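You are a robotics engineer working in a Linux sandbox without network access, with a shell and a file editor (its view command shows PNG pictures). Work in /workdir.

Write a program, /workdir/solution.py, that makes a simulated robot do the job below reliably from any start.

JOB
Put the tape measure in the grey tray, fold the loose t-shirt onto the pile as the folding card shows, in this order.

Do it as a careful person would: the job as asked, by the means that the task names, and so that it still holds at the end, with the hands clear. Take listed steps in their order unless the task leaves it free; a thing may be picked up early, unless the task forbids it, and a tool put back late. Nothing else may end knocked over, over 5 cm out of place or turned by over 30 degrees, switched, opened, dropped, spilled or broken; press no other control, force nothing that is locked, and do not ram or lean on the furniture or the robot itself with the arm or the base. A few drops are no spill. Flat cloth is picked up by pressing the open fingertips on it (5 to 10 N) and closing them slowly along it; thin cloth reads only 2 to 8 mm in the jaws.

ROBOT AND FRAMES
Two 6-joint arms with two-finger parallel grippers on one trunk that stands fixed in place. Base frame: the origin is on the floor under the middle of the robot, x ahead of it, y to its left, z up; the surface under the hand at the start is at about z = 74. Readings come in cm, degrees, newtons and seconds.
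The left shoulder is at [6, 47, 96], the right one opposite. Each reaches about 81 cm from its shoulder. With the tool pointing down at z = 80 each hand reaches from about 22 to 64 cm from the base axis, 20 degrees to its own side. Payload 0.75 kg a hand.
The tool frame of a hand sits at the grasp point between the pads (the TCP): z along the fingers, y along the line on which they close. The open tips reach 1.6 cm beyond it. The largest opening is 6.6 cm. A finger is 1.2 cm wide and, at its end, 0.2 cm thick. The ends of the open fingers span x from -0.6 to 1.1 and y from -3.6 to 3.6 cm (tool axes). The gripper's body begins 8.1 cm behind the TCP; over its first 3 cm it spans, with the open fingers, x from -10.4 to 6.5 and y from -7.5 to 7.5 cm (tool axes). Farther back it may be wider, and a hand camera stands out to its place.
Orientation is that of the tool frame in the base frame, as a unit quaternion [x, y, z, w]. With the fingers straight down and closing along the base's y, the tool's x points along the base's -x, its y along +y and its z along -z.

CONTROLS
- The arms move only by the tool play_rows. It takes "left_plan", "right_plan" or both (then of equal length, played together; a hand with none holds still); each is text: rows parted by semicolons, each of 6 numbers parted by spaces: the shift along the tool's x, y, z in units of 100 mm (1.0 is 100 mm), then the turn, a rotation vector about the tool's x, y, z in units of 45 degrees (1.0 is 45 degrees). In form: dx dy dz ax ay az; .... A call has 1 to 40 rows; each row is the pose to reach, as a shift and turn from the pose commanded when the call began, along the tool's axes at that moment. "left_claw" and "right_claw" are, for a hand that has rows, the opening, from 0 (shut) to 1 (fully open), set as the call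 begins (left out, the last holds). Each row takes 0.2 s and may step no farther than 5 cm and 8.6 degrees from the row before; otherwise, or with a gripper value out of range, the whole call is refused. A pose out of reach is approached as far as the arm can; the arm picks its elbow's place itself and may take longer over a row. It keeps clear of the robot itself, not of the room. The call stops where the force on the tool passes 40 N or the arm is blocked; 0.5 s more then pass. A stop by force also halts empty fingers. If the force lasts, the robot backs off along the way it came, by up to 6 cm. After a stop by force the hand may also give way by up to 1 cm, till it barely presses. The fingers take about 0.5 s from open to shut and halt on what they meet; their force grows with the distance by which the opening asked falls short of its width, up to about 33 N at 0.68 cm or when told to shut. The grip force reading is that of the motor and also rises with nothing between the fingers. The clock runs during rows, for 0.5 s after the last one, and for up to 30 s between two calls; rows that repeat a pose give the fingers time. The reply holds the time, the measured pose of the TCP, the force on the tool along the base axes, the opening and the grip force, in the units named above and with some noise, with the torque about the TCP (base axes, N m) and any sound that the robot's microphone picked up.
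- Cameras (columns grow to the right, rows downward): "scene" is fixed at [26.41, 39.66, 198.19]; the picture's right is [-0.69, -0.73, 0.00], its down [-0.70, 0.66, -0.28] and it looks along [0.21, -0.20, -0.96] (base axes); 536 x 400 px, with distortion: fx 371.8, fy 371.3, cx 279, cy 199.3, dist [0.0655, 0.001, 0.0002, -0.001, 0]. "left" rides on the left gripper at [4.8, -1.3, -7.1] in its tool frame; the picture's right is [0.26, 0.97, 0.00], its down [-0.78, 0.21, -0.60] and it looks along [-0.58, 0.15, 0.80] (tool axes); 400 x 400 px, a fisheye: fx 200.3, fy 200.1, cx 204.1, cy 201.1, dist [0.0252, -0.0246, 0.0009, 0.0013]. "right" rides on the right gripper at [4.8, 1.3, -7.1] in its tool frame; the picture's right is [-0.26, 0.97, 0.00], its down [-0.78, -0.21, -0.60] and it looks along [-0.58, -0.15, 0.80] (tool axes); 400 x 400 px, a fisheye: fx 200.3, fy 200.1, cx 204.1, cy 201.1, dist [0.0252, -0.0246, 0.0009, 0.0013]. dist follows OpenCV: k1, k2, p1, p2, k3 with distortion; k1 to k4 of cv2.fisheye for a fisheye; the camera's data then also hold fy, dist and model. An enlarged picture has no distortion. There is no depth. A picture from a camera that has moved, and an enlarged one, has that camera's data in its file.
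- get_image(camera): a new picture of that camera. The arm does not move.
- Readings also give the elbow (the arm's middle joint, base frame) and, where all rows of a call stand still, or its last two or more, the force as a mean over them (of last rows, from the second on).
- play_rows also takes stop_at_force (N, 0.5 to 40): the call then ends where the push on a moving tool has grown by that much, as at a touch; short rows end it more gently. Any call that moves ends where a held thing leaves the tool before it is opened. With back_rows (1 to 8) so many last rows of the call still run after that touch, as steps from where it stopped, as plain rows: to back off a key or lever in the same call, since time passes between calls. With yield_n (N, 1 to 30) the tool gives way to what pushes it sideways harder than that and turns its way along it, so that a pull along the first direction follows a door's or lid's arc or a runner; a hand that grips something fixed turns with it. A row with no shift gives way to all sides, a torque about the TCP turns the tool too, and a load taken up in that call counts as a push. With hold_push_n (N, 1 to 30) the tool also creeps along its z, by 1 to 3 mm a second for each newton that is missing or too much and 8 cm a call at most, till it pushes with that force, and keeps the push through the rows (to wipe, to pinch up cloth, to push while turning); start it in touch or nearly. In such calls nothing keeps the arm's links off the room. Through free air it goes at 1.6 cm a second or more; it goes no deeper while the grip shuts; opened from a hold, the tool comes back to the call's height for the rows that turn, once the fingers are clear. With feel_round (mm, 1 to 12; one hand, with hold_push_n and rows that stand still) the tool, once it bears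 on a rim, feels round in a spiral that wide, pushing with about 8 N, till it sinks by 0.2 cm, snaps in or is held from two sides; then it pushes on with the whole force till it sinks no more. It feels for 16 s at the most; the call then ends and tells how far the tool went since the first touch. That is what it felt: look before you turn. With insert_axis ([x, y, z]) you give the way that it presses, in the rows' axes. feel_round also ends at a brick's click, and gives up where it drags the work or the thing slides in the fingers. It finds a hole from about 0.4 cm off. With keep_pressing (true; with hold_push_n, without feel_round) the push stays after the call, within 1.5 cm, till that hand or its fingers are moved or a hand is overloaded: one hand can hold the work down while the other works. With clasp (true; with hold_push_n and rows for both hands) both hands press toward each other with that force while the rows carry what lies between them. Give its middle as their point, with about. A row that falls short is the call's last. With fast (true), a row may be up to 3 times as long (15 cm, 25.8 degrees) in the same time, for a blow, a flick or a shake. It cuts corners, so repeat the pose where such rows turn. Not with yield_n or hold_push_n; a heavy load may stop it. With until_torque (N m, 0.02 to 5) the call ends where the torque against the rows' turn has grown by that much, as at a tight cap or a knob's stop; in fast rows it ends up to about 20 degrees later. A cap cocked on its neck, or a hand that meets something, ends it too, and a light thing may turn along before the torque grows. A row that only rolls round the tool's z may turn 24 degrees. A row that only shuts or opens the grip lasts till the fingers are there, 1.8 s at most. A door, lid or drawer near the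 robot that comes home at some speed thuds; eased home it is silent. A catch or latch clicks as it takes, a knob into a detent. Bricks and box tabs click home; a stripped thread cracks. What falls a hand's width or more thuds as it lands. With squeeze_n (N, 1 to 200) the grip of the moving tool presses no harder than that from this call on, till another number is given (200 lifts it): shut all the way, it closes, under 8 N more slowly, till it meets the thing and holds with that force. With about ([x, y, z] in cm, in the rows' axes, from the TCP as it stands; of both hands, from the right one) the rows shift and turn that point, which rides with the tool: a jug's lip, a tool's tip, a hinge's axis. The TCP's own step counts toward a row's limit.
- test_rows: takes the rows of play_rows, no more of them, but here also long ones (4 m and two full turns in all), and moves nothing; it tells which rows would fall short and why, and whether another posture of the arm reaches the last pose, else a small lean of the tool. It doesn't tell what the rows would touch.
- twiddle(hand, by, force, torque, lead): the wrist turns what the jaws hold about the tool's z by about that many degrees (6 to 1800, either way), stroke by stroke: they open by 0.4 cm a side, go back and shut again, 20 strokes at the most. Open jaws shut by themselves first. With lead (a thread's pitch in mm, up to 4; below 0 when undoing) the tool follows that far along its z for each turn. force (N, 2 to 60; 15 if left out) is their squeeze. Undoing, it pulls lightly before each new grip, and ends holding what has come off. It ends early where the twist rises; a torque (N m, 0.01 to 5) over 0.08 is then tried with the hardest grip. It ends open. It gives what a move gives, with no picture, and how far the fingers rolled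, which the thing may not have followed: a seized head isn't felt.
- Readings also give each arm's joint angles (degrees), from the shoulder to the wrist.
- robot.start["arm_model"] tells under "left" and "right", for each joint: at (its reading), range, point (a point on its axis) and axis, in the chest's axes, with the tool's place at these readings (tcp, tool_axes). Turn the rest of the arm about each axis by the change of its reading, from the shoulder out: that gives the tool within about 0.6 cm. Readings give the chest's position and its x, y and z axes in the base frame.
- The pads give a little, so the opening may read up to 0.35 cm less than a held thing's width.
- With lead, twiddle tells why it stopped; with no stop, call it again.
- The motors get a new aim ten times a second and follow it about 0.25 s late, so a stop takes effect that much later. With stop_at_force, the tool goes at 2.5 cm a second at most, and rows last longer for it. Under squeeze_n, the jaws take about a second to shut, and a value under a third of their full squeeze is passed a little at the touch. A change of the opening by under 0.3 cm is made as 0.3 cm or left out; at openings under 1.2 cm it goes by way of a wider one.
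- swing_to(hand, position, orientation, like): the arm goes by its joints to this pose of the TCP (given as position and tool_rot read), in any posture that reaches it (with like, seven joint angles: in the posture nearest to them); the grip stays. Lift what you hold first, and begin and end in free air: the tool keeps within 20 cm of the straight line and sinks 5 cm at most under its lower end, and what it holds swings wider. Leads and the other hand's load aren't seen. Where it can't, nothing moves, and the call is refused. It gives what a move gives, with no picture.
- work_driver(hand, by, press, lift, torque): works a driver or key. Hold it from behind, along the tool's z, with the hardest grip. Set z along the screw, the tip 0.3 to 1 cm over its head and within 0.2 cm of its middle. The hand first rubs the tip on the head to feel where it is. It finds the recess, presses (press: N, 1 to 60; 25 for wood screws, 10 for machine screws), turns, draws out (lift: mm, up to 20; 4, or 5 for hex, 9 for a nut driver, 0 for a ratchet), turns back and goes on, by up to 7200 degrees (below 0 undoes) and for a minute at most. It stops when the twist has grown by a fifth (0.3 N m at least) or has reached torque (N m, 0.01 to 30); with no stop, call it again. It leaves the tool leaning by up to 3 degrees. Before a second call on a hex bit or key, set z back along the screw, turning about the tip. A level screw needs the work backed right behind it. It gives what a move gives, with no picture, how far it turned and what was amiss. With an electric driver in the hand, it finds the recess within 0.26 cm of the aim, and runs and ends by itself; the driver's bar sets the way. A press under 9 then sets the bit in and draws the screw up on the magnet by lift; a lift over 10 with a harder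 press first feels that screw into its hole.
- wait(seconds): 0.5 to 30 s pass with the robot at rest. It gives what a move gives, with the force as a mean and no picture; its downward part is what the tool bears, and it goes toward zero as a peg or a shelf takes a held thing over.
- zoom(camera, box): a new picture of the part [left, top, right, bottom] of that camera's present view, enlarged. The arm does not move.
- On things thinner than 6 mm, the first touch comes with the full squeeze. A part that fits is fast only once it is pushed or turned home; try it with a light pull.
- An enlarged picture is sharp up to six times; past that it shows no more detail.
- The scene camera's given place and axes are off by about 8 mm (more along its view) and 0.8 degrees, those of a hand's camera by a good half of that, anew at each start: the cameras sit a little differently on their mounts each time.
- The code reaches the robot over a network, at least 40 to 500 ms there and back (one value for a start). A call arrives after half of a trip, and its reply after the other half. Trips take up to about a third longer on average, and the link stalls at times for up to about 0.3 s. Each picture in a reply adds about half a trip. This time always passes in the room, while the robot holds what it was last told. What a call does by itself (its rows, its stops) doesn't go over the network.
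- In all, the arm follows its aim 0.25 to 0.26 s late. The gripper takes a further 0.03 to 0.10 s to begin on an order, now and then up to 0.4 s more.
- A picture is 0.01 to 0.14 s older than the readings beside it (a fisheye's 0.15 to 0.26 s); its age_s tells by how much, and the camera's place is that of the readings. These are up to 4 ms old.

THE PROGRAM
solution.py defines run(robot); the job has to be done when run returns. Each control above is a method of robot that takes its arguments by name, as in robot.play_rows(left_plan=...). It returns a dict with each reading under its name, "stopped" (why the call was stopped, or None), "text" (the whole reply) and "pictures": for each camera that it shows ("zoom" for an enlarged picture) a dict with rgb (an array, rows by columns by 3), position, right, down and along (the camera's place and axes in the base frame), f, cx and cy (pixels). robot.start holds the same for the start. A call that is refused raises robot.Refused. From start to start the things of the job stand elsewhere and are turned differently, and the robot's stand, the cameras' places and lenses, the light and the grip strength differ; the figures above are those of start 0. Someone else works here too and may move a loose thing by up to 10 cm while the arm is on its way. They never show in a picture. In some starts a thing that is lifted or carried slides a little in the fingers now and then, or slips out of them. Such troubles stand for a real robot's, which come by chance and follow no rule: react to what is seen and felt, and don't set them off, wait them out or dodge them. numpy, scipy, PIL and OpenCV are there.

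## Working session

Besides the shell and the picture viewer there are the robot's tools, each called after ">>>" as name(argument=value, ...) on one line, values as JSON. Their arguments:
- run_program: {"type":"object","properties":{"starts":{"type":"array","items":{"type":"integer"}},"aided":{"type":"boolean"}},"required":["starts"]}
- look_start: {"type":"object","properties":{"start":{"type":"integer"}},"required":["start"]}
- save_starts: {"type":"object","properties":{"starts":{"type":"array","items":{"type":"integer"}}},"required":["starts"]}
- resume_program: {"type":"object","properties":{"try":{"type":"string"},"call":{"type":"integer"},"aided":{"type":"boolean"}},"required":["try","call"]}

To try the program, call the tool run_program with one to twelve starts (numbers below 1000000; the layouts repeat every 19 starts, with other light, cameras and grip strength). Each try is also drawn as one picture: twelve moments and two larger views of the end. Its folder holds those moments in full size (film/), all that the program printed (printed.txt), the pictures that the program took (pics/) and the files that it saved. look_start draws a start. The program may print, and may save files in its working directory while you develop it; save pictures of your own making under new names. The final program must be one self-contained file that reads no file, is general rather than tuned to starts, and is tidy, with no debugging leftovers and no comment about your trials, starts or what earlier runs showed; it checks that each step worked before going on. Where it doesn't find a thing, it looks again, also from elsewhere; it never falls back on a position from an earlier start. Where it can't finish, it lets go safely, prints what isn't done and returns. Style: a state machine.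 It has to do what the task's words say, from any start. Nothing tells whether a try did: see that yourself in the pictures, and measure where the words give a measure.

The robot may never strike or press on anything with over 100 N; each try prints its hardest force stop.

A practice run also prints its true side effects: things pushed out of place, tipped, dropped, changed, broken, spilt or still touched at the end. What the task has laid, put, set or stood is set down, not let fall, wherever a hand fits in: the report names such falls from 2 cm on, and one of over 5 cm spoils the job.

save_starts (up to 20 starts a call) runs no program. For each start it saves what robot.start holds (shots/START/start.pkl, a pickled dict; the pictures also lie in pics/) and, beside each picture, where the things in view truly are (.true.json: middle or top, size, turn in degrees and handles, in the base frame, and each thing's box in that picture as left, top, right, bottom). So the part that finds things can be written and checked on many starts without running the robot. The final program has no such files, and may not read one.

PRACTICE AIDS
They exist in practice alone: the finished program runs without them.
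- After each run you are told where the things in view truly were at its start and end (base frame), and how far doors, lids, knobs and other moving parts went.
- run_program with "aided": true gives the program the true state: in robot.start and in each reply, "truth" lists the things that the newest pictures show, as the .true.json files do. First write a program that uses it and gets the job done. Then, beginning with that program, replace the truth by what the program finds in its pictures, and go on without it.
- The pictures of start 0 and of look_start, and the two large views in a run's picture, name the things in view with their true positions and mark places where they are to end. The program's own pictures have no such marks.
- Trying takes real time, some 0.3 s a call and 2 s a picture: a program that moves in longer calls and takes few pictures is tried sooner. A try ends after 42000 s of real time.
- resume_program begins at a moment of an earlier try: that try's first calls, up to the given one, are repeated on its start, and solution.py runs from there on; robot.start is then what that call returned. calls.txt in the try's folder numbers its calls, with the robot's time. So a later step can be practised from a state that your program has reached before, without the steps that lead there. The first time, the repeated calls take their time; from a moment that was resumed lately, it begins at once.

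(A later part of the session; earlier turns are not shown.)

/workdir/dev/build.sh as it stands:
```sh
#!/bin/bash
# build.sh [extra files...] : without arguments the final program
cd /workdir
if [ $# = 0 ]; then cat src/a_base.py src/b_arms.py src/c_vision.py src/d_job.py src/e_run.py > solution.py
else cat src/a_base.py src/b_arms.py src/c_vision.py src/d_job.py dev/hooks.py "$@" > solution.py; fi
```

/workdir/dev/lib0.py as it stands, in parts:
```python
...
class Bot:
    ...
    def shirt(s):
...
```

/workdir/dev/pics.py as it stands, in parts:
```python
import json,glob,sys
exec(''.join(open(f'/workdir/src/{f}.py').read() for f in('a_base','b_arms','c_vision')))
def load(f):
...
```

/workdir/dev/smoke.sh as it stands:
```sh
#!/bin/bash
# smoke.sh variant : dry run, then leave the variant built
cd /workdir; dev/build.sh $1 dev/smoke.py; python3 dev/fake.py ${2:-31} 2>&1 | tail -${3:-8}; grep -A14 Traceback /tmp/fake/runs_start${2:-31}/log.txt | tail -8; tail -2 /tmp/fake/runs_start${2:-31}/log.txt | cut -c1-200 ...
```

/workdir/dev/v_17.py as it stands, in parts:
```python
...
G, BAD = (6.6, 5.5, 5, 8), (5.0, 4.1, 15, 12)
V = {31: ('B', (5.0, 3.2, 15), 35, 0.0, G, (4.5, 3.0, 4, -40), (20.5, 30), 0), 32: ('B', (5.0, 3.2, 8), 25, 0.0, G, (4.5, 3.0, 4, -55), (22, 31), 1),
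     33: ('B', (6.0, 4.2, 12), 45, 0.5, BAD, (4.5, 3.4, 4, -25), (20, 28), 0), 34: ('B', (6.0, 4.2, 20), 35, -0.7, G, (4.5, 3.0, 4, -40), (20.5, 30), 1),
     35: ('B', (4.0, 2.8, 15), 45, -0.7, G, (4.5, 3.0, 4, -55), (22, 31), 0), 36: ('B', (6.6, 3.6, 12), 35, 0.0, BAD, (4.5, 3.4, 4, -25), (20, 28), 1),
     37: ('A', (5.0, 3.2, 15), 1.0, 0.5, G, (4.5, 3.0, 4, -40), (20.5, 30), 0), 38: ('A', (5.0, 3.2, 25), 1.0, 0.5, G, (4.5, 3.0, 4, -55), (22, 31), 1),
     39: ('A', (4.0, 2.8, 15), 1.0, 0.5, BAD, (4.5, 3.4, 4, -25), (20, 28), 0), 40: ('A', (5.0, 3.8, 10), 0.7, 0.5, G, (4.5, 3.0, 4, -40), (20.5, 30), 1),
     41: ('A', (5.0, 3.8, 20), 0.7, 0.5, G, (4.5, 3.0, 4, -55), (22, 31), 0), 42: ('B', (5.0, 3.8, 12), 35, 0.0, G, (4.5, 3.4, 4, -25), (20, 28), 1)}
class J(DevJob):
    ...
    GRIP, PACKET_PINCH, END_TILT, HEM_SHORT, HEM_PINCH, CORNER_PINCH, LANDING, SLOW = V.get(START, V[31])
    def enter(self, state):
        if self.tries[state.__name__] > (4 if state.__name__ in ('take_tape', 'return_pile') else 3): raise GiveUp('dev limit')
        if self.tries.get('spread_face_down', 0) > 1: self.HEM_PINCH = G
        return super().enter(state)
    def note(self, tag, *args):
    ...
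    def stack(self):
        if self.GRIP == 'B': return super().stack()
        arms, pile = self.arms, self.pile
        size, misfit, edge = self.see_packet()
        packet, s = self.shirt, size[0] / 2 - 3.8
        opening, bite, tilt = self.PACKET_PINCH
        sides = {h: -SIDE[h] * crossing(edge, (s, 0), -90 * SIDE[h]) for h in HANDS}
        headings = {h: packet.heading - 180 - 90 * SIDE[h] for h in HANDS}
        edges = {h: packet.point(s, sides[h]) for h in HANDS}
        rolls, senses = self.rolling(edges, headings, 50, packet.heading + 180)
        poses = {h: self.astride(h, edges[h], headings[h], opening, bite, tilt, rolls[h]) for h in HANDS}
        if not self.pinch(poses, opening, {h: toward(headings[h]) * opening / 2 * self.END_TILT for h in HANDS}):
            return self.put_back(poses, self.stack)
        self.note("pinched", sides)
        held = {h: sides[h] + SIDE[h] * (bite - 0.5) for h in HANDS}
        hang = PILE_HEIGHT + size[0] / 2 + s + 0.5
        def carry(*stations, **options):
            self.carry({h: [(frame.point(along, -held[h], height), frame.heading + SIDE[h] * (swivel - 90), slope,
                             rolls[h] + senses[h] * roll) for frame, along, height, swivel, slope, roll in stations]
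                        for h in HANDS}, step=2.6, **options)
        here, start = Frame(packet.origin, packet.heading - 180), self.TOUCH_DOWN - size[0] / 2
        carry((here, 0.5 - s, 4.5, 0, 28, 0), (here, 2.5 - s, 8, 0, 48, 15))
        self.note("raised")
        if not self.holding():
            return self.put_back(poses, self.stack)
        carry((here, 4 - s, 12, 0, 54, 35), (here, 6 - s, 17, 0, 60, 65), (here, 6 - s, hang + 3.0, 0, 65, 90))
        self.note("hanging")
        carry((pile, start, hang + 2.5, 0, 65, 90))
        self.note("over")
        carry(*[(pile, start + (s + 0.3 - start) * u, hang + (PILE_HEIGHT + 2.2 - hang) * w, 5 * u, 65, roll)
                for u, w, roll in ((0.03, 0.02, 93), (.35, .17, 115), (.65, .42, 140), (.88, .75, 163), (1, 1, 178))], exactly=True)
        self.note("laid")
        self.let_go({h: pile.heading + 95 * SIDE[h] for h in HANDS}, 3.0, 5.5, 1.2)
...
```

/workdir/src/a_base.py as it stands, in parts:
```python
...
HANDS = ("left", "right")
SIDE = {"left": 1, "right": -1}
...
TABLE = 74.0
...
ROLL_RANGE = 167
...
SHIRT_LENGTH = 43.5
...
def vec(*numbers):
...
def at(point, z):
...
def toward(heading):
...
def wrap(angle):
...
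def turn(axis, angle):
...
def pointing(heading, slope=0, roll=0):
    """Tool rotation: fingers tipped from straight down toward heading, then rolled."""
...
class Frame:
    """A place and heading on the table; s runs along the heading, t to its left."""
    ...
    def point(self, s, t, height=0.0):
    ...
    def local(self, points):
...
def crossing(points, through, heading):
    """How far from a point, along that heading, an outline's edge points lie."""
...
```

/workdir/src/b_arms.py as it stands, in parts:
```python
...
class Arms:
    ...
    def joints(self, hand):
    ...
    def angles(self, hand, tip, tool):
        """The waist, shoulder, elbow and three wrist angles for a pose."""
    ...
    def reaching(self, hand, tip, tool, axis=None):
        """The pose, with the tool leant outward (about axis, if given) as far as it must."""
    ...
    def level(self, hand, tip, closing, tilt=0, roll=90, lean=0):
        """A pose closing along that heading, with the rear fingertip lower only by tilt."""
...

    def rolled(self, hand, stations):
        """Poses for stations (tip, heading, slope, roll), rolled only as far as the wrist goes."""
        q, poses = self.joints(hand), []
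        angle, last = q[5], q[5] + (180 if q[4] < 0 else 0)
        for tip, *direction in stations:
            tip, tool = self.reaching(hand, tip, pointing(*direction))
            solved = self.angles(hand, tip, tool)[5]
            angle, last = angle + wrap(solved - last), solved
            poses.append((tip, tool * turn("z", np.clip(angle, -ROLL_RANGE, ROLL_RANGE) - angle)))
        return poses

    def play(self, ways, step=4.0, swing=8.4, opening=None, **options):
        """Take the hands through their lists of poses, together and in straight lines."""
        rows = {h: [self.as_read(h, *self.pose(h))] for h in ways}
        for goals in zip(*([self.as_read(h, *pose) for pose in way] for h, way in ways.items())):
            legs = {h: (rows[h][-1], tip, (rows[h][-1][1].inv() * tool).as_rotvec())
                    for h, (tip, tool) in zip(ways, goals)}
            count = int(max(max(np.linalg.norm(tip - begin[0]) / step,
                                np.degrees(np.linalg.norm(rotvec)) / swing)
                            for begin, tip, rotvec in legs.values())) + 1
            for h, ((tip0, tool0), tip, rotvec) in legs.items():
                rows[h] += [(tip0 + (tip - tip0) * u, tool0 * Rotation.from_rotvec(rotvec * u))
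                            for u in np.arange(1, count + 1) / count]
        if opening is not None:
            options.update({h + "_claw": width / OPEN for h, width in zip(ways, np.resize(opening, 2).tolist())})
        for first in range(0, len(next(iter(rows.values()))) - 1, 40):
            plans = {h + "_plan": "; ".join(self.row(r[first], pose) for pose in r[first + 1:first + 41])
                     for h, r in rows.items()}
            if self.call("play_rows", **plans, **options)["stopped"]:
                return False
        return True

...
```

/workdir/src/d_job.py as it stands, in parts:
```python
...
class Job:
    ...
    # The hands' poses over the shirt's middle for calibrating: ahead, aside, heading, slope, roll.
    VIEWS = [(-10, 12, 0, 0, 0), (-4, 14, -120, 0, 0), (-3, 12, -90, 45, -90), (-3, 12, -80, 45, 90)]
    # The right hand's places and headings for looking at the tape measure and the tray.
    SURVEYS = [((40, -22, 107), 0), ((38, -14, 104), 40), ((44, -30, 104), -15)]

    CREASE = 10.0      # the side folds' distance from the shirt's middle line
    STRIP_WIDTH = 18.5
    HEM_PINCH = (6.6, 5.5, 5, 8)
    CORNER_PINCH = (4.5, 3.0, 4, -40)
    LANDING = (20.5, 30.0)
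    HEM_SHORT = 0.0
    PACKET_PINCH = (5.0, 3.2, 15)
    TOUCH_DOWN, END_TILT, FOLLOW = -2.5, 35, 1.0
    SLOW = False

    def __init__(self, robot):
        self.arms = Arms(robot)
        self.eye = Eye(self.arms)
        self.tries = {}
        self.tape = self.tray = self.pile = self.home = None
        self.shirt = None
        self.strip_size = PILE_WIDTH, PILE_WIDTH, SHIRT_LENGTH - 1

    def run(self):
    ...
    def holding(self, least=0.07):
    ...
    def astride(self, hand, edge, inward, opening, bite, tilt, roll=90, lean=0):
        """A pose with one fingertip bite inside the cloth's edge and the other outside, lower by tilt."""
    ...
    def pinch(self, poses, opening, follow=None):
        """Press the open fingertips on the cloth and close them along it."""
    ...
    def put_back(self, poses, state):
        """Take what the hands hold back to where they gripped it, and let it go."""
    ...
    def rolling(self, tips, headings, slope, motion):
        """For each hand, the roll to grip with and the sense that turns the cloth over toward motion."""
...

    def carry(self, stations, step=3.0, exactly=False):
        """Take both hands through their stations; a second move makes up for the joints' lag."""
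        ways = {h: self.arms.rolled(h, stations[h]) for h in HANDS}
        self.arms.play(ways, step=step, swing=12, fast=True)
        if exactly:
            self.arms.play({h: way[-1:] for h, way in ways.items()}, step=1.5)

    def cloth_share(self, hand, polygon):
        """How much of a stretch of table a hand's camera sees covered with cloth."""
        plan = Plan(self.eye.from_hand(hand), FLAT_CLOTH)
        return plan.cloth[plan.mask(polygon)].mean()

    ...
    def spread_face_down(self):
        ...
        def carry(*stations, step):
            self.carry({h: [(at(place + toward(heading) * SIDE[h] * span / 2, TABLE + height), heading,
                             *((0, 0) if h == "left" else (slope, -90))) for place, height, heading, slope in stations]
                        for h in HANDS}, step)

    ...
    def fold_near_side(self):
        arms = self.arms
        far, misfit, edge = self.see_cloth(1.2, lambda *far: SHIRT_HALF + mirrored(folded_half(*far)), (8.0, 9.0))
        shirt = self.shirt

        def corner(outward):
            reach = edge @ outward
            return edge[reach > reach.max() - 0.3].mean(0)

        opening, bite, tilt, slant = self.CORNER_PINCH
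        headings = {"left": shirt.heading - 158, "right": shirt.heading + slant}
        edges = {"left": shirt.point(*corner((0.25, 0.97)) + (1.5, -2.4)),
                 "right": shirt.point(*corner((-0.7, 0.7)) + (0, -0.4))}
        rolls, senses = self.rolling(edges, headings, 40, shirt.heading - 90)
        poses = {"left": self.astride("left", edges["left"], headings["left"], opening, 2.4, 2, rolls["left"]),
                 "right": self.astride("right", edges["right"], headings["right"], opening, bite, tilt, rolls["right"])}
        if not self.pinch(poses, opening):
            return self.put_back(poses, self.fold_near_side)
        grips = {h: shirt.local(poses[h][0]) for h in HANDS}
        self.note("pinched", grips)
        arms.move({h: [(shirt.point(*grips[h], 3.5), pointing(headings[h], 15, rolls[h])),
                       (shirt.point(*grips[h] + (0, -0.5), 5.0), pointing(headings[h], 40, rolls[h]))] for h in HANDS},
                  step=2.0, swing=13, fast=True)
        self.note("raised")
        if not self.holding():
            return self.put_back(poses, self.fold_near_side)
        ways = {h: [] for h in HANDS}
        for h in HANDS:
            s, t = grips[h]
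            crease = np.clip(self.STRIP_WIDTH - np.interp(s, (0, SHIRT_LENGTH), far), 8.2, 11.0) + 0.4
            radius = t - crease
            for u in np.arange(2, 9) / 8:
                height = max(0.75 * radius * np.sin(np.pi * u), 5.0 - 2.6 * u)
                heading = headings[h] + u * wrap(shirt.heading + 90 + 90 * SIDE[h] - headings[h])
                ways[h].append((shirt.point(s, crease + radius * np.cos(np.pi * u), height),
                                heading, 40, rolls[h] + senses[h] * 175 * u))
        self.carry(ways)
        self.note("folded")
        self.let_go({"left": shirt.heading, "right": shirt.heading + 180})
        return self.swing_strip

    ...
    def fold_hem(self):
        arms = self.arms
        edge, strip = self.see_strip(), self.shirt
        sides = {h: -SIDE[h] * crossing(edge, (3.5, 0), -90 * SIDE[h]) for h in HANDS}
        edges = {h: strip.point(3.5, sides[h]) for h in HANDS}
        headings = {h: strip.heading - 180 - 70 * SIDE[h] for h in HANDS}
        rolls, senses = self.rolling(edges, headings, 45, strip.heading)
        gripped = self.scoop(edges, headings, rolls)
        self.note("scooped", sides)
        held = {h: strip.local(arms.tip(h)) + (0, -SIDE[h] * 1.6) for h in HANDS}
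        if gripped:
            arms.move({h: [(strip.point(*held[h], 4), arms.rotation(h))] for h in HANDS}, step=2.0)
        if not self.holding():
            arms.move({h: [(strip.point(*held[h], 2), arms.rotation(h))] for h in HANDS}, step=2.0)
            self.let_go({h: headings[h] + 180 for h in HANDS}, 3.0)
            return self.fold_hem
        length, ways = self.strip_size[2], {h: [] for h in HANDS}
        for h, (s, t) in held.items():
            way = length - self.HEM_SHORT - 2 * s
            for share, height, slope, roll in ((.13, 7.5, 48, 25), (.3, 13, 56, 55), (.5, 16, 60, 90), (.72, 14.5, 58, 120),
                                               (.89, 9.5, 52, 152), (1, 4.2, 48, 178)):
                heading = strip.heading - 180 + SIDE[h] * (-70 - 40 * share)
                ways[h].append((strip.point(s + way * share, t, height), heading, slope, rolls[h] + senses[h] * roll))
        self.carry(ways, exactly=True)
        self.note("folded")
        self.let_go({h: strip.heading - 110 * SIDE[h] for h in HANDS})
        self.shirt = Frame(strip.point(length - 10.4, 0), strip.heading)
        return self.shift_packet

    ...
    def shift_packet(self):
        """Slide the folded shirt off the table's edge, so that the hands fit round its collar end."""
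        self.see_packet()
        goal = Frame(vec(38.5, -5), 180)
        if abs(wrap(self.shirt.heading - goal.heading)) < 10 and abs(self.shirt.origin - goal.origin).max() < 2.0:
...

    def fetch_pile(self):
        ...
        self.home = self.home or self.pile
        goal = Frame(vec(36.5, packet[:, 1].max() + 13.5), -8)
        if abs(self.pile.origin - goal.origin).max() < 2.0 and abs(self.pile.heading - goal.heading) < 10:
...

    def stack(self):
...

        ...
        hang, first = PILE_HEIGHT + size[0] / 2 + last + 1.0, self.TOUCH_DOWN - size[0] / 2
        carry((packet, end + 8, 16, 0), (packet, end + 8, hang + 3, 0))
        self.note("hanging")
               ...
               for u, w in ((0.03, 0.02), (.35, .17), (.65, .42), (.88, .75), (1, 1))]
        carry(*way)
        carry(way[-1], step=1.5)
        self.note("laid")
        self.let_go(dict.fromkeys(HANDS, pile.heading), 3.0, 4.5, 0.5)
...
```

```bash
cd /workdir; cat > dev/ed.py <<'E'
A,B,C,D=[f'/workdir/src/{n}.py' for n in('a_base','b_arms','c_vision','d_job')]
def sub(f,a,b):
    s=open(f).read(); assert s.count(a)==1,(f,a,s.count(a)); open(f,'w').write(s.replace(a,b))
def between(f,a,b,new):
    s=open(f).read(); assert s.count(a)==1,(a,s.count(a)); i=s.index(a); j=s.index(b,i) if b else len(s); open(f,'w').write(s[:i]+new+s[j:])
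E
python3 - <<'E'
exec(open('dev/ed.py').read())
between(D,'        opening, bite, tilt, slant = self.CORNER_PINCH','        self.carry(ways)\n','''        opening, bite, tilt, slant = self.CORNER_PINCH
        headings, slants = {"left": shirt.heading - 158, "right": shirt.heading}, {"left": 0, "right": slant}
        edges = {"left": shirt.point(*corner((0.25, 0.97)) + (1.5, -2.4)),
                 "right": shirt.point(*corner((-0.7, 0.7)) + (0, -0.4))}
        rolls, senses = self.rolling(edges, headings, 40, shirt.heading - 90)
        poses = {"left": self.astride("left", edges["left"], headings["left"], opening, 2.4, 2, rolls["left"]),
                 "right": self.astride("right", edges["right"], shirt.heading - slant, opening, bite, tilt, rolls["right"])}
        if not self.pinch(poses, opening):
            return self.put_back(poses, self.fold_near_side)
        grips = {h: shirt.local(poses[h][0]) for h in HANDS}
        self.note("pinched", grips)
        self.carry({h: [(shirt.point(*grips[h] - (0, inward), height), headings[h], slope, rolls[h] + senses[h] * slants[h])
                        for inward, height, slope in ((0, 3.5, 15), (0.5, 5, 40))] for h in HANDS}, step=2.0)
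        self.note("raised")
        if not self.holding():
            return self.put_back(poses, self.fold_near_side)
        ways = {h: [] for h in HANDS}
        for h in HANDS:
            s, t = grips[h]
            crease = np.clip(self.STRIP_WIDTH - np.interp(s, (0, SHIRT_LENGTH), far), 8.2, 11.0) + 0.4
            radius = t - crease
            for u in np.arange(2, 9) / 8:
                height = max(0.75 * radius * np.sin(np.pi * u), 5.0 - 2.6 * u)
                heading = headings[h] + u * wrap(shirt.heading + 90 + 90 * SIDE[h] - headings[h])
                ways[h].append((shirt.point(s, crease + radius * np.cos(np.pi * u), height), heading, 40,
                                rolls[h] + senses[h] * (slants[h] + (172 - slants[h]) * u)))
''')
sub(D,'CORNER_PINCH = (4.5, 3.0, 4, -40)','CORNER_PINCH = (4.5, 3.0, 4, 40)')
sub(D,'PACKET_PINCH = (5.0, 3.2, 15)','PACKET_PINCH = (5.0, 3.2, 15, 15)')
sub(D,'goal = Frame(vec(38.5, -5), 180)','goal = Frame(vec(41, -5), 180)')
sub(D,'goal = Frame(vec(36.5, packet[:, 1].max() + 13.5), -8)','goal = Frame(vec(37, packet[:, 1].max() + 14), -18)')
between(D,'        opening, bite, tilt = self.PACKET_PINCH','        self.note("raised")\n        if not self.holding():\n            return self.put_back(poses, self.stack)','''        opening, bite, tilt, yaw = self.PACKET_PINCH
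        aside = size[1] / 2 - 2.0 + bite * np.sin(np.radians(yaw)) * 0.7
        ends = {h: -crossing(-edge, (0, SIDE[h] * (size[1] / 2 - 2.0)), 180) for h in HANDS}
        poses = {h: self.astride(h, packet.point(ends[h], SIDE[h] * aside), packet.heading - SIDE[h] * yaw,
                                 opening, bite, tilt, -90 * SIDE[h], 12) for h in HANDS}
        if not self.pinch(poses, opening):
            return self.put_back(poses, self.stack)
        self.note("pinched", ends)
        aside -= (bite - 0.5) * np.sin(np.radians(yaw))

        def carry(*stations, step=2.6):
            arms.play({h: [arms.level(h, frame.point(s + ends[h] - end, SIDE[h] * aside, height),
                                      frame.heading - SIDE[h] * yaw * max(slope, 0) / tilt, slope, -90 * SIDE[h], 12)
                           for frame, s, height, slope in stations] for h in HANDS}, step=step)

        end = np.mean(list(ends.values()))
        carry((packet, end + 2, 4, tilt), (packet, end + 6, 8, tilt / 3))
''')
sub(D,'carry((packet, end + 8, 16, 0), (packet, end + 8, hang + 3, 0))','carry((packet, end + 7, 16, 0), (packet, end + 5, hang + 3, 0))')
s=open('dev/v_17.py').read()
s=s.replace('4, -40)','4, 40)').replace('4, -55)','4, 55)').replace('4, -25)','4, 25)')
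for a,b in (("31: ('B', (5.0, 3.2, 15), 35","31: ('B', (5.0, 3.2, 15, 10), 30"),("32: ('B', (5.0, 3.2, 8), 25","32: ('B', (5.0, 3.2, 8, 10), 20"),("33: ('B', (6.0, 4.2, 12), 45","33: ('B', (6.0, 4.2, 12, 10), 38"),("34: ('B', (6.0, 4.2, 20), 35","34: ('B', (6.0, 4.2, 20, 10), 30"),("35: ('B', (4.0, 2.8, 15), 45","35: ('B', (4.0, 2.8, 15, 30), 38"),("36: ('B', (6.6, 3.6, 12), 35","36: ('B', (6.6, 3.6, 12, 10), 30"),("42: ('B', (5.0, 3.8, 12), 35","42: ('B', (5.0, 3.8, 12, 30), 20")):
    assert a in s; s=s.replace(a,b)
open('dev/v_17.py','w').write(s)
E
for s in 31 33 34 35 38; do dev/smoke.sh dev/v_17.py $s 24 | grep -v calibrate; done
```

```text
--- 31
call 48 spread_face_down right {'roll2'}  end [ 62.3 -14.5  86.4] q [  21.   54.   48.   36.   59. -164.]
call 56 fold_near_side left {'singular'}  end [33.3 23.2 80.2] q [ -28.   16.  142. -116.   26.   60.]
call 79 fold_hem left {'roll2'}  end [24.2  5.5 79.3] q [-49.  32. 118. -89.  41. 170.]
call 80 fold_hem left {'roll2'}  end [24.2  5.5 79.3] q [-49.  32. 118. -89.  41. 170.]
call 82 fold_hem left {'roll2'}  end [24.2  5.5 79.3] q [-49.  32. 118. -89.  41. 170.]
call 83 fold_hem left {'roll2'}  end [25.7  9.7 88.3] q [-43.  15. 122. -71.  47. 153.]
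call 118 stack right {'roll2'}  end [ 22.5  15.3 100.4] q [ 76.  44.  36.  -3.  71. 186.]
call 120 stack right {'roll2'}  end [42.1  8.6 81.2] q [ 46.  65.  39.  44.  61. 147.]
    clock 182.6
  pile [41.6 47.4 74. ] -1.0
end 182.6 5
--- 33
call 35 spread_face_down right  {'platform': 0.7} end [26.3 16.7 78.2] q [ 73.  65.  37.  -3.  55. -35.]
call 36 spread_face_down right  {'platform': 0.7} end [26.3 16.7 76.7] q [ 73.  67.  37.  -3.  54. -35.]
call 37 spread_face_down right  {'platform': 0.7} end [26.3 16.7 76.7] q [ 73.  67.  37.  -3.  54. -35.]
call 48 spread_face_down right {'roll2'}  end [ 62.4 -16.1  86.4] q [  20.   55.   47.   35.   63. -164.]
call 56 fold_near_side left {'singular'}  end [33.3 21.9 80.2] q [ -31.   16.  141. -118.   25.   59.]
call 79 fold_hem left {'roll2'}  end [24.7  5.5 79.3] q [-49.  32. 117. -88.  41. 170.]
call 80 fold_hem left {'roll2'}  end [24.7  5.5 79.3] q [-49.  32. 117. -88.  41. 170.]
call 82 fold_hem left {'roll2'}  end [24.7  5.5 79.3] q [-49.  32. 117. -88.  41. 170.]
call 83 fold_hem left {'roll2'}  end [26.2  9.7 88.3] q [-42.  16. 121. -70.  48. 154.]
call 118 stack right {'roll2'}  end [22.5 15.4 99.4] q [ 76.  44.  39.  -3.  68. 186.]
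call 120 stack right {'roll2'}  end [41.3  8.9 81.1] q [ 46.  66.  40.  53.  62. 146.]
    clock 181.0
  pile [38.9 47.7 74. ] -11.0
end 181.0 5
--- 34
call 49 spread_face_down right {'roll2'}  end [ 62.4 -16.8  86.4] q [  19.   55.   46.   35.   65. -164.]
call 58 fold_near_side left {'singular'}  end [33.3 20.9 80.2] q [ -33.   17.  140. -119.   24.   59.]
call 81 fold_hem left {'roll2'}  end [23.5  5.5 79.3] q [-50.  31. 119. -90.  40. 170.]
call 82 fold_hem left {'roll2'}  end [23.5  5.5 79.3] q [-50.  31. 119. -90.  40. 170.]
call 84 fold_hem left {'roll2'}  end [23.5  5.5 79.3] q [-50.  31. 119. -90.  40. 170.]
call 85 fold_hem left {'roll2'}  end [25.   9.7 88.3] q [-44.  14. 123. -72.  47. 153.]
call 121 stack right {'roll2'}  end [22.5 15.4 99.4] q [ 76.  46.  36.  -3.  71. 186.]
call 123 stack right {'roll2'}  end [41.2  9.  81.2] q [ 47.  65.  40.  43.  61. 149.]
    clock 188.9
  pile [50.3 47.  74. ] 9.0
end 188.9 3
--- 35
call 48 spread_face_down right {'roll2'}  end [ 62.4 -16.   86.4] q [  20.   55.   46.   35.   63. -164.]
call 56 fold_near_side left {'singular'}  end [33.3 21.7 80.2] q [ -31.   16.  141. -118.   25.   59.]
call 79 fold_hem left {'roll2'}  end [23.5  5.5 79.3] q [-50.  31. 119. -90.  40. 170.]
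call 80 fold_hem left {'roll2'}  end [23.5  5.5 79.3] q [-50.  31. 119. -90.  40. 170.]
call 82 fold_hem left {'roll2'}  end [23.5  5.5 79.3] q [-50.  31. 119. -90.  40. 170.]
call 83 fold_hem left {'roll2'}  end [25.   9.7 88.3] q [-44.  14. 123. -72.  47. 153.]
call 118 stack right {'roll2'}  end [ 22.5  15.4 100.8] q [ 76.  44.  38.  -3.  69. 186.]
call 120 stack right {'roll2'}  end [42.5  8.5 81. ] q [ 44.  67.  40.  54.  61. 144.]
    clock 182.0
  pile [41.6 47.4 74. ] -1.0
end 182.0 3
--- 38
call 49 spread_face_down right {'roll2'}  end [ 62.4 -16.8  86.4] q [  19.   55.   46.   35.   65. -164.]
call 58 fold_near_side left {'singular'}  end [33.3 20.9 80.2] q [ -33.   17.  140. -119.   24.   59.]
call 81 fold_hem left {'roll2'}  end [24.7  5.5 79.3] q [-49.  32. 117. -88.  41. 170.]
call 82 fold_hem left {'roll2'}  end [24.7  5.5 79.3] q [-49.  32. 117. -88.  41. 170.]
call 84 fold_hem left {'roll2'}  end [24.7  5.5 79.3] q [-49.  32. 117. -88.  41. 170.]
call 85 fold_hem left {'roll2'}  end [26.2  9.7 88.3] q [-42.  16. 121. -70.  48. 154.]
call 121 stack right {'roll1', 'singular'}  end [22.4 15.4 98.5] q [ 77.  28.  87. 266.   5. -83.]
call 123 stack right {'roll1'}  end [40.5  9.5 81. ] q [ 55.  50.  84. 150.  22. 111.]
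    clock 191.5
  pile [41.6 47.4 74. ] -1.0
end 191.5 4
```

```bash
cd /workdir; python3 - <<'E'
exec(open('dev/ed.py').read())
between(B,'    def rolled(self, hand, stations):','    def play(','''    def unwound(self, hand, poses):
        """The poses, one after the other, rolled only as far as the wrist goes."""
        q, result = self.joints(hand), []
        angle, last = q[5], q[5] + (180 if q[4] < 0 else 0)
        for tip, tool in poses:
            solved = self.angles(hand, tip, tool)[5]
            angle, last = angle + wrap(solved - last), solved
            result.append((tip, tool * turn("z", np.clip(angle, -ROLL_RANGE, ROLL_RANGE) - angle)))
        return result

''')
between(D,'    def carry(self, stations','    def cloth_share','''    def carry(self, ways, step=3.0, exactly=False):
        """Take both hands through their poses; a second move makes up for the joints' lag."""
        arms = self.arms
        ways = {h: arms.unwound(h, [arms.reaching(h, *pose) for pose in ways[h]]) for h in HANDS}
        arms.play(ways, step=step, swing=12, fast=True)
        if exactly:
            arms.play({h: way[-1:] for h, way in ways.items()}, step=1.5)

''')
sub(D,'''            self.carry({h: [(at(place + toward(heading) * SIDE[h] * span / 2, TABLE + height), heading,
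                             *((0, 0) if h == "left" else (slope, -90))) for place, height, heading, slope in stations]
                        for h in HANDS}, step)''','''            self.carry({h: [(at(place + toward(heading) * SIDE[h] * span / 2, TABLE + height),
                             pointing(heading) if h == "left" else pointing(heading, slope, -90))
                            for place, height, heading, slope in stations] for h in HANDS}, step)''')
sub(D,'''height), headings[h], slope, rolls[h] + senses[h] * slants[h])
''','''height),
                         pointing(headings[h], slope, rolls[h] + senses[h] * slants[h]))
''')
sub(D,'''height), heading, 40,
                                rolls[h] + senses[h] * (slants[h] + (172 - slants[h]) * u)))''','''height),
                                pointing(heading, 40, rolls[h] + senses[h] * (slants[h] + (172 - slants[h]) * u))))''')
sub(D,'t, height), heading, slope, rolls[h] + senses[h] * roll))','t, height), pointing(heading, slope, rolls[h] + senses[h] * roll)))')
between(D,'        def carry(*stations, step=2.6):','        end = np.mean','''        def carry(*stations, exactly=False):
            self.carry({h: [arms.level(h, frame.point(s + ends[h] - end, SIDE[h] * aside, height),
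                                       frame.heading - SIDE[h] * yaw * max(slope, 0) / tilt, slope, -90 * SIDE[h], 12)
                            for frame, s, height, slope in stations] for h in HANDS}, 2.6, exactly)

''')
sub(D,'''        carry(*way)
        carry(way[-1], step=1.5)
''','''        carry(*way, exactly=True)
''')
sub(D,'goal = Frame(vec(37, packet[:, 1].max() + 14), -18)','goal = Frame(vec(self.PILE_X, packet[:, 1].max() + 14), -15)')
sub(D,'    SLOW = False\n','    SLOW = False\n    PILE_X = 37\n')
V='dev/v_17.py'
sub(V,'''height), frame.heading + SIDE[h] * (swivel - 90), slope,
                             rolls[h] + senses[h] * roll) for''','''height), pointing(frame.heading + SIDE[h] * (swivel - 90), slope,
                             rolls[h] + senses[h] * roll)) for''')
sub(V,"    def enter(self","    PILE_X = 37 if GRIP == 'B' else 44\n    def enter(self")
E
for s in 31 35 37 38; do dev/smoke.sh dev/v_17.py $s 24 | grep -v -E 'calibrate|fold_hem left'; done
```

```text
--- 31
call 48 spread_face_down right {'roll2'}  end [ 62.3 -14.5  86.4] q [  21.   54.   48.   36.   59. -164.]
call 56 fold_near_side left {'singular'}  end [33.3 23.2 80.2] q [ -28.   16.  142. -116.   26.   60.]
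call 118 stack right {'roll2'}  end [ 22.7  14.6 100.4] q [ 75.  43.  39.  -1.  71. 169.]
call 120 stack right {'roll2'}  end [42.6  8.8 81.1] q [ 46.  66.  40.  48.  59. 142.]
    clock 182.6
  pile [41.6 47.4 74. ] -1.0
end 182.6 3
--- 35
call 48 spread_face_down right {'roll2'}  end [ 62.4 -16.   86.4] q [  20.   55.   46.   35.   63. -164.]
call 56 fold_near_side left {'singular'}  end [33.3 21.7 80.2] q [ -31.   16.  141. -118.   25.   59.]
call 118 stack right {'roll2'}  end [ 22.7  14.7 100.8] q [ 75.  44.  37.  -1.  72. 169.]
call 120 stack right {'roll2'}  end [43.   8.7 81. ] q [ 44.  67.  42.  59.  59. 138.]
    clock 181.8
  pile [41.6 47.4 74. ] -1.0
end 181.8 3
--- 37
call 48 spread_face_down right {'roll2'}  end [ 62.3 -14.7  86.4] q [  21.   54.   48.   36.   59. -164.]
call 56 fold_near_side left {'singular'}  end [33.3 23.  80.2] q [ -29.   16.  142. -116.   26.   60.]
    clock 187.1
  pile [47.2 47.9 74. ] -2.0
end 187.1 2
--- 38
call 49 spread_face_down right {'roll2'}  end [ 62.4 -16.8  86.4] q [  19.   55.   46.   35.   65. -164.]
call 58 fold_near_side left {'singular'}  end [33.3 20.9 80.2] q [ -33.   17.  140. -119.   24.   59.]
    clock 190.9
  pile [41.6 47.4 74. ] -1.0
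end 190.9 2
```

>>> run_program(starts=[31,32,33,34,35,36,37,38,39,40,41,42], aided=true)

```text
start 31: the program ran to its end; ended at 234 s after 155 calls; force stops 0; side effects: works pile was pushed out of place; picture: runs/017_start31/film.png
truly, at the start (base frame, cm): tape measure middle [34.1, -13.6, 74.9], turned -41.0 degrees; works tray top [44.3, -25.5, 74.4], turned -70.0 degrees; blue t-shirt middle [49.1, 9.0, 74.2], its own corners (two of the hem, then the upper outer ends) [[24.3, 23.2, 74.2], [27.8, -9.9, 74.2], [63.2, -14.9, 74.3], [57.9, 35.3, 74.3]], the middle of its top edge [69.3, 11.2, 74.2], 100% lying open; grey tray middle [44.3, -25.5, 75.0], turned -70.0 degrees
truly, at the end (base frame, cm): tape measure middle [44.6, -25.7, 75.3], turned 29.0 degrees; works tray top [44.3, -25.5, 74.4], turned -70.0 degrees; blue t-shirt middle [40.4, -6.1, 75.2], its own corners (two of the hem, then the upper outer ends) [[29.5, 0.1, 74.3], [32.6, -11.0, 75.4], [37.5, 2.6, 75.2], [37.8, -13.4, 74.5]], the middle of its top edge [29.7, -8.3, 74.2], 26% lying open; folded blue t-shirt middle [37.7, 17.6, 77.1], turned -101.0 degrees; folded blue t-shirt middle [37.5, 17.6, 75.0], turned -103.0 degrees; grey tray middle [44.3, -25.5, 75.0], turned -70.0 degrees

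start 32: the program ran to its end; ended at 327 s after 219 calls; force stops 4, the hardest at 47 N; side effects: none; picture: runs/017_start32/film.png
truly, at the start (base frame, cm): tape measure middle [28.7, -18.5, 74.9], turned -78.0 degrees; works tray top [48.2, -28.9, 74.4], turned -59.0 degrees; blue t-shirt middle [49.1, 9.0, 74.2], its own corners (two of the hem, then the upper outer ends) [[24.3, 23.2, 74.2], [27.8, -9.9, 74.2], [63.2, -14.9, 74.3], [57.9, 35.3, 74.3]], the middle of its top edge [69.3, 11.2, 74.2], 100% lying open; grey tray middle [48.2, -28.9, 75.0], turned -59.0 degrees
truly, at the end (base frame, cm): tape measure middle [48.3, -28.9, 75.3], turned -16.0 degrees; works tray top [48.2, -28.9, 74.4], turned -59.0 degrees; blue t-shirt middle [33.7, 43.4, 78.2], its own corners (two of the hem, then the upper outer ends) [[46.4, 53.8, 79.7], [39.7, 46.7, 79.5], [22.5, 39.3, 75.5], [36.4, 36.5, 74.6]], the middle of its top edge [30.4, 30.6, 74.2], 35% lying open; folded blue t-shirt middle [39.4, 48.9, 77.1], turned -88.0 degrees; folded blue t-shirt middle [39.7, 47.9, 75.0], turned -90.0 degrees; grey tray middle [48.2, -28.9, 75.0], turned -59.0 degrees

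start 33: the program ran to its end; ended at 221 s after 153 calls; force stops 0; side effects: none; picture: runs/017_start33/film.png
truly, at the start (base frame, cm): tape measure middle [30.6, -15.7, 74.9], turned -79.0 degrees; works tray top [43.6, -26.7, 74.4], turned -72.0 degrees; blue t-shirt middle [49.1, 9.0, 74.2], its own corners (two of the hem, then the upper outer ends) [[24.3, 23.2, 74.2], [27.8, -9.9, 74.2], [63.2, -14.9, 74.3], [57.9, 35.3, 74.3]], the middle of its top edge [69.3, 11.2, 74.2], 100% lying open; grey tray middle [43.6, -26.7, 75.0], turned -72.0 degrees
truly, at the end (base frame, cm): tape measure middle [44.0, -26.6, 75.3], turned -22.0 degrees; works tray top [43.6, -26.7, 74.4], turned -72.0 degrees; blue t-shirt middle [37.5, 48.3, 79.6], its own corners (two of the hem, then the upper outer ends) [[48.6, 52.8, 79.3], [44.6, 40.3, 80.5], [40.5, 55.4, 80.3], [38.2, 41.5, 80.6]], the middle of its top edge [45.4, 44.9, 79.3], 27% lying open; folded blue t-shirt middle [40.1, 46.7, 77.1], turned -97.0 degrees; folded blue t-shirt middle [39.9, 45.9, 75.0], turned -98.0 degrees; grey tray middle [43.6, -26.7, 75.0], turned -72.0 degrees

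start 34: the program ran to its end; ended at 245 s after 160 calls; force stops 0; side effects: works pile was pushed out of place; picture: runs/017_start34/film.png
truly, at the start (base frame, cm): tape measure middle [29.8, -14.2, 74.9], turned -65.0 degrees; works tray top [42.2, -30.0, 74.4], turned -126.0 degrees; blue t-shirt middle [49.1, 9.0, 74.2], its own corners (two of the hem, then the upper outer ends) [[24.3, 23.2, 74.2], [27.8, -9.9, 74.2], [63.2, -14.9, 74.3], [57.9, 35.3, 74.3]], the middle of its top edge [69.3, 11.2, 74.2], 100% lying open; grey tray middle [42.2, -30.0, 75.0], turned -126.0 degrees
truly, at the end (base frame, cm): tape measure middle [42.7, -30.2, 75.3], turned -48.0 degrees; works tray top [42.2, -30.0, 74.4], turned -126.0 degrees; blue t-shirt middle [39.9, -6.6, 75.3], its own corners (two of the hem, then the upper outer ends) [[32.7, -2.0, 75.2], [31.8, -12.3, 75.1], [37.5, 2.3, 75.0], [35.9, -14.0, 74.6]], the middle of its top edge [28.9, -8.3, 74.2], 26% lying open; folded blue t-shirt middle [38.9, 18.1, 77.1], turned -106.0 degrees; folded blue t-shirt middle [38.8, 18.6, 75.0], turned -109.0 degrees; grey tray middle [42.2, -30.0, 75.0], turned -126.0 degrees

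start 35: the program ran to its end; ended at 288 s after 175 calls; force stops 0; side effects: none; picture: runs/017_start35/film.png
truly, at the start (base frame, cm): tape measure middle [34.4, -14.0, 74.9], turned -44.0 degrees; works tray top [33.7, -26.7, 74.4], turned -79.0 degrees; blue t-shirt middle [49.1, 9.0, 74.2], its own corners (two of the hem, then the upper outer ends) [[24.3, 23.2, 74.2], [27.8, -9.9, 74.2], [63.2, -14.9, 74.3], [57.9, 35.3, 74.3]], the middle of its top edge [69.3, 11.2, 74.2], 100% lying open; grey tray middle [33.7, -26.7, 75.0], turned -79.0 degrees
truly, at the end (base frame, cm): tape measure middle [33.6, -26.9, 75.3], turned -120.0 degrees; works tray top [33.7, -26.7, 74.4], turned -79.0 degrees; blue t-shirt middle [44.9, 45.9, 78.3], its own corners (two of the hem, then the upper outer ends) [[53.7, 56.9, 79.4], [53.5, 49.3, 80.4], [36.7, 39.1, 75.4], [49.2, 42.2, 74.8]], the middle of its top edge [49.4, 37.1, 74.2], 31% lying open; folded blue t-shirt middle [47.5, 52.6, 77.1], turned -78.0 degrees; folded blue t-shirt middle [47.6, 52.7, 75.0], turned -81.0 degrees

start 36: the program ran to its end; ended at 229 s after 151 calls; force stops 0; side effects: works pile was pushed out of place; picture: runs/017_start36/film.png
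truly, at the start (base frame, cm): tape measure middle [31.1, -20.7, 74.9], turned -89.0 degrees; works tray top [42.4, -27.5, 74.4], turned -63.0 degrees; blue t-shirt middle [49.1, 9.0, 74.2], its own corners (two of the hem, then the upper outer ends) [[24.3, 23.2, 74.2], [27.8, -9.9, 74.2], [63.2, -14.9, 74.3], [57.9, 35.3, 74.3]], the middle of its top edge [69.3, 11.2, 74.2], 100% lying open; grey tray middle [42.4, -27.5, 75.0], turned -63.0 degrees
truly, at the end (base frame, cm): tape measure middle [42.6, -27.9, 75.3], turned -31.0 degrees; works tray top [42.4, -27.5, 74.4], turned -63.0 degrees; blue t-shirt middle [42.0, -5.9, 75.2], its own corners (two of the hem, then the upper outer ends) [[35.0, -0.5, 75.0], [33.6, -11.1, 75.0], [40.0, 3.0, 75.4], [36.8, -12.0, 74.5]], the middle of its top edge [31.0, -5.6, 74.2], 26% lying open; folded blue t-shirt middle [38.2, 19.4, 77.1], turned -103.0 degrees; folded blue t-shirt middle [38.1, 19.6, 75.0], turned -105.0 degrees; grey tray middle [42.4, -27.5, 75.0], turned -63.0 degrees

start 37: the program ran to its end; ended at 244 s after 164 calls; force stops 1, the hardest at 40 N; side effects: none; picture: runs/017_start37/film.png
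truly, at the start (base frame, cm): tape measure middle [31.7, -23.5, 74.9], turned -62.0 degrees; works tray top [48.3, -25.2, 74.4], turned -83.0 degrees; blue t-shirt middle [49.1, 9.1, 74.2], its own corners (two of the hem, then the upper outer ends) [[24.3, 23.2, 74.2], [27.8, -9.9, 74.2], [63.2, -14.8, 74.3], [57.9, 35.4, 74.3]], the middle of its top edge [69.3, 11.2, 74.2], 100% lying open; grey tray middle [48.3, -25.2, 75.0], turned -83.0 degrees
truly, at the end (base frame, cm): tape measure middle [48.3, -25.1, 75.3], turned -49.0 degrees; works tray top [48.3, -25.2, 74.4], turned -83.0 degrees; blue t-shirt middle [47.7, 47.9, 79.7], its own corners (two of the hem, then the upper outer ends) [[57.3, 52.1, 79.9], [54.8, 43.6, 79.1], [50.2, 55.4, 80.8], [51.2, 43.4, 80.5]], the middle of its top edge [57.0, 44.7, 80.9], 24% lying open; folded blue t-shirt middle [49.7, 47.4, 77.1], turned -90.0 degrees; folded blue t-shirt middle [49.6, 47.2, 75.0], turned -89.0 degrees; grey tray middle [48.3, -25.2, 75.0], turned -83.0 degrees

start 38: the program ran to its end; ended at 268 s after 164 calls; force stops 0; side effects: none; picture: runs/017_start38/film.png
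truly, at the start (base frame, cm): tape measure middle [29.2, -17.6, 74.9], turned -51.0 degrees; works tray top [40.9, -30.4, 74.4], turned -58.0 degrees; blue t-shirt middle [49.1, 9.0, 74.2], its own corners (two of the hem, then the upper outer ends) [[24.3, 23.2, 74.2], [27.8, -9.9, 74.2], [63.2, -14.9, 74.3], [57.9, 35.3, 74.3]], the middle of its top edge [69.3, 11.2, 74.2], 100% lying open; grey tray middle [40.9, -30.4, 75.0], turned -58.0 degrees
truly, at the end (base frame, cm): tape measure middle [40.9, -30.6, 75.3], turned 28.0 degrees; works tray top [40.9, -30.4, 74.4], turned -58.0 degrees; blue t-shirt middle [41.4, 47.2, 80.1], its own corners (two of the hem, then the upper outer ends) [[51.8, 48.5, 80.1], [53.0, 39.2, 79.8], [44.3, 51.3, 79.9], [39.7, 49.8, 82.6]], the middle of its top edge [44.6, 54.0, 82.0], 26% lying open; grey tray middle [40.9, -30.4, 75.0], turned -58.0 degrees; folded blue t-shirt middle [43.6, 45.1, 77.1], turned -95.0 degrees; folded blue t-shirt middle [44.5, 45.3, 75.0], turned -90.0 degrees

start 39: the program ran to its end; ended at 136 s after 86 calls; force stops 3, the hardest at 54 N; side effects: none; picture: runs/017_start39/film.png
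truly, at the start (base frame, cm): tape measure middle [36.0, -22.0, 74.9], turned -80.0 degrees; works tray top [45.8, -24.9, 74.4], turned -93.0 degrees; blue t-shirt middle [49.1, 9.0, 74.2], its own corners (two of the hem, then the upper outer ends) [[24.3, 23.2, 74.2], [27.8, -9.9, 74.2], [63.2, -14.9, 74.3], [57.9, 35.3, 74.3]], the middle of its top edge [69.3, 11.2, 74.2], 100% lying open; grey tray middle [45.8, -24.9, 75.0], turned -93.0 degrees
truly, at the end (base frame, cm): tape measure middle [45.7, -24.9, 75.3], turned -66.0 degrees; works tray top [45.8, -24.9, 74.4], turned -93.0 degrees; blue t-shirt middle [48.7, 10.2, 74.6], its own corners (two of the hem, then the upper outer ends) [[55.5, -12.7, 74.5], [37.7, -9.4, 74.2], [32.8, 17.3, 74.1], [46.6, 19.1, 76.9]], the middle of its top edge [53.4, 28.8, 74.2], 76% lying open; grey tray middle [45.8, -24.9, 75.0], turned -93.0 degrees; folded blue t-shirt middle [39.8, 47.8, 77.1], turned -81.0 degrees; folded blue t-shirt middle [39.8, 48.7, 75.0], turned -83.0 degrees

start 40: the program ran to its end; ended at 317 s after 184 calls; force stops 2, the hardest at 45 N; side effects: none; picture: runs/017_start40/film.png
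truly, at the start (base frame, cm): tape measure middle [35.6, -25.0, 74.9], turned -83.0 degrees; works tray top [47.1, -25.8, 74.4], turned -68.0 degrees; blue t-shirt middle [49.1, 9.0, 74.2], its own corners (two of the hem, then the upper outer ends) [[24.3, 23.2, 74.2], [27.8, -9.9, 74.2], [63.2, -14.9, 74.3], [57.9, 35.3, 74.3]], the middle of its top edge [69.3, 11.2, 74.2], 100% lying open; grey tray middle [47.1, -25.8, 75.0], turned -68.0 degrees
truly, at the end (base frame, cm): tape measure middle [47.3, -25.7, 75.3], turned -57.0 degrees; works tray top [47.1, -25.8, 74.4], turned -68.0 degrees; blue t-shirt middle [38.4, 44.4, 79.6], its own corners (two of the hem, then the upper outer ends) [[49.0, 48.4, 79.2], [45.5, 40.1, 79.2], [39.7, 50.1, 79.7], [40.0, 39.0, 81.2]], the middle of its top edge [48.1, 43.8, 81.5], 26% lying open; grey tray middle [47.1, -25.8, 75.0], turned -68.0 degrees; folded blue t-shirt middle [40.2, 44.2, 77.1], turned -92.0 degrees; folded blue t-shirt middle [40.7, 43.8, 75.0], turned -92.0 degrees

start 41: the program ran to its end; ended at 270 s after 155 calls; force stops 1, the hardest at 40 N; side effects: none; picture: runs/017_start41/film.png
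truly, at the start (base frame, cm): tape measure middle [30.3, -22.2, 74.9], turned -56.0 degrees; works tray top [49.6, -28.9, 74.4], turned -79.0 degrees; blue t-shirt middle [49.1, 9.0, 74.2], its own corners (two of the hem, then the upper outer ends) [[24.3, 23.2, 74.2], [27.8, -9.9, 74.2], [63.2, -14.9, 74.3], [57.9, 35.3, 74.3]], the middle of its top edge [69.3, 11.2, 74.2], 100% lying open; grey tray middle [49.6, -28.9, 75.0], turned -79.0 degrees
truly, at the end (base frame, cm): tape measure middle [50.0, -29.3, 75.3], turned -25.0 degrees; works tray top [49.6, -28.9, 74.4], turned -79.0 degrees; blue t-shirt middle [43.6, 51.7, 80.2], its own corners (two of the hem, then the upper outer ends) [[52.9, 52.5, 79.5], [54.2, 45.1, 79.4], [48.3, 55.9, 79.5], [41.6, 54.1, 83.4]], the middle of its top edge [48.6, 56.8, 82.2], 25% lying open; folded blue t-shirt middle [46.1, 49.1, 77.1], turned -97.0 degrees; folded blue t-shirt middle [45.9, 48.4, 75.0], turned -97.0 degrees; grey tray middle [49.6, -28.9, 75.0], turned -79.0 degrees

start 42: the program ran to its end; ended at 239 s after 168 calls; force stops 0; side effects: none; picture: runs/017_start42/film.png
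truly, at the start (base frame, cm): tape measure middle [36.2, -20.1, 74.9], turned -60.0 degrees; works tray top [47.7, -25.5, 74.4], turned -70.0 degrees; blue t-shirt middle [49.1, 9.1, 74.2], its own corners (two of the hem, then the upper outer ends) [[24.3, 23.2, 74.2], [27.8, -9.9, 74.2], [63.2, -14.8, 74.3], [57.9, 35.4, 74.3]], the middle of its top edge [69.3, 11.2, 74.2], 100% lying open; grey tray middle [47.7, -25.5, 75.0], turned -70.0 degrees
truly, at the end (base frame, cm): tape measure middle [48.2, -25.6, 75.3], turned -14.0 degrees; works tray top [47.7, -25.5, 74.4], turned -70.0 degrees; blue t-shirt middle [34.5, 53.0, 79.9], its own corners (two of the hem, then the upper outer ends) [[44.0, 53.4, 80.1], [37.3, 46.4, 82.1], [40.5, 58.5, 79.8], [29.8, 55.9, 81.3]], the middle of its top edge [35.3, 60.9, 79.1], 27% lying open; folded blue t-shirt middle [38.9, 49.0, 77.1], turned -76.0 degrees; folded blue t-shirt middle [39.2, 49.1, 75.0], turned -78.0 degrees
```

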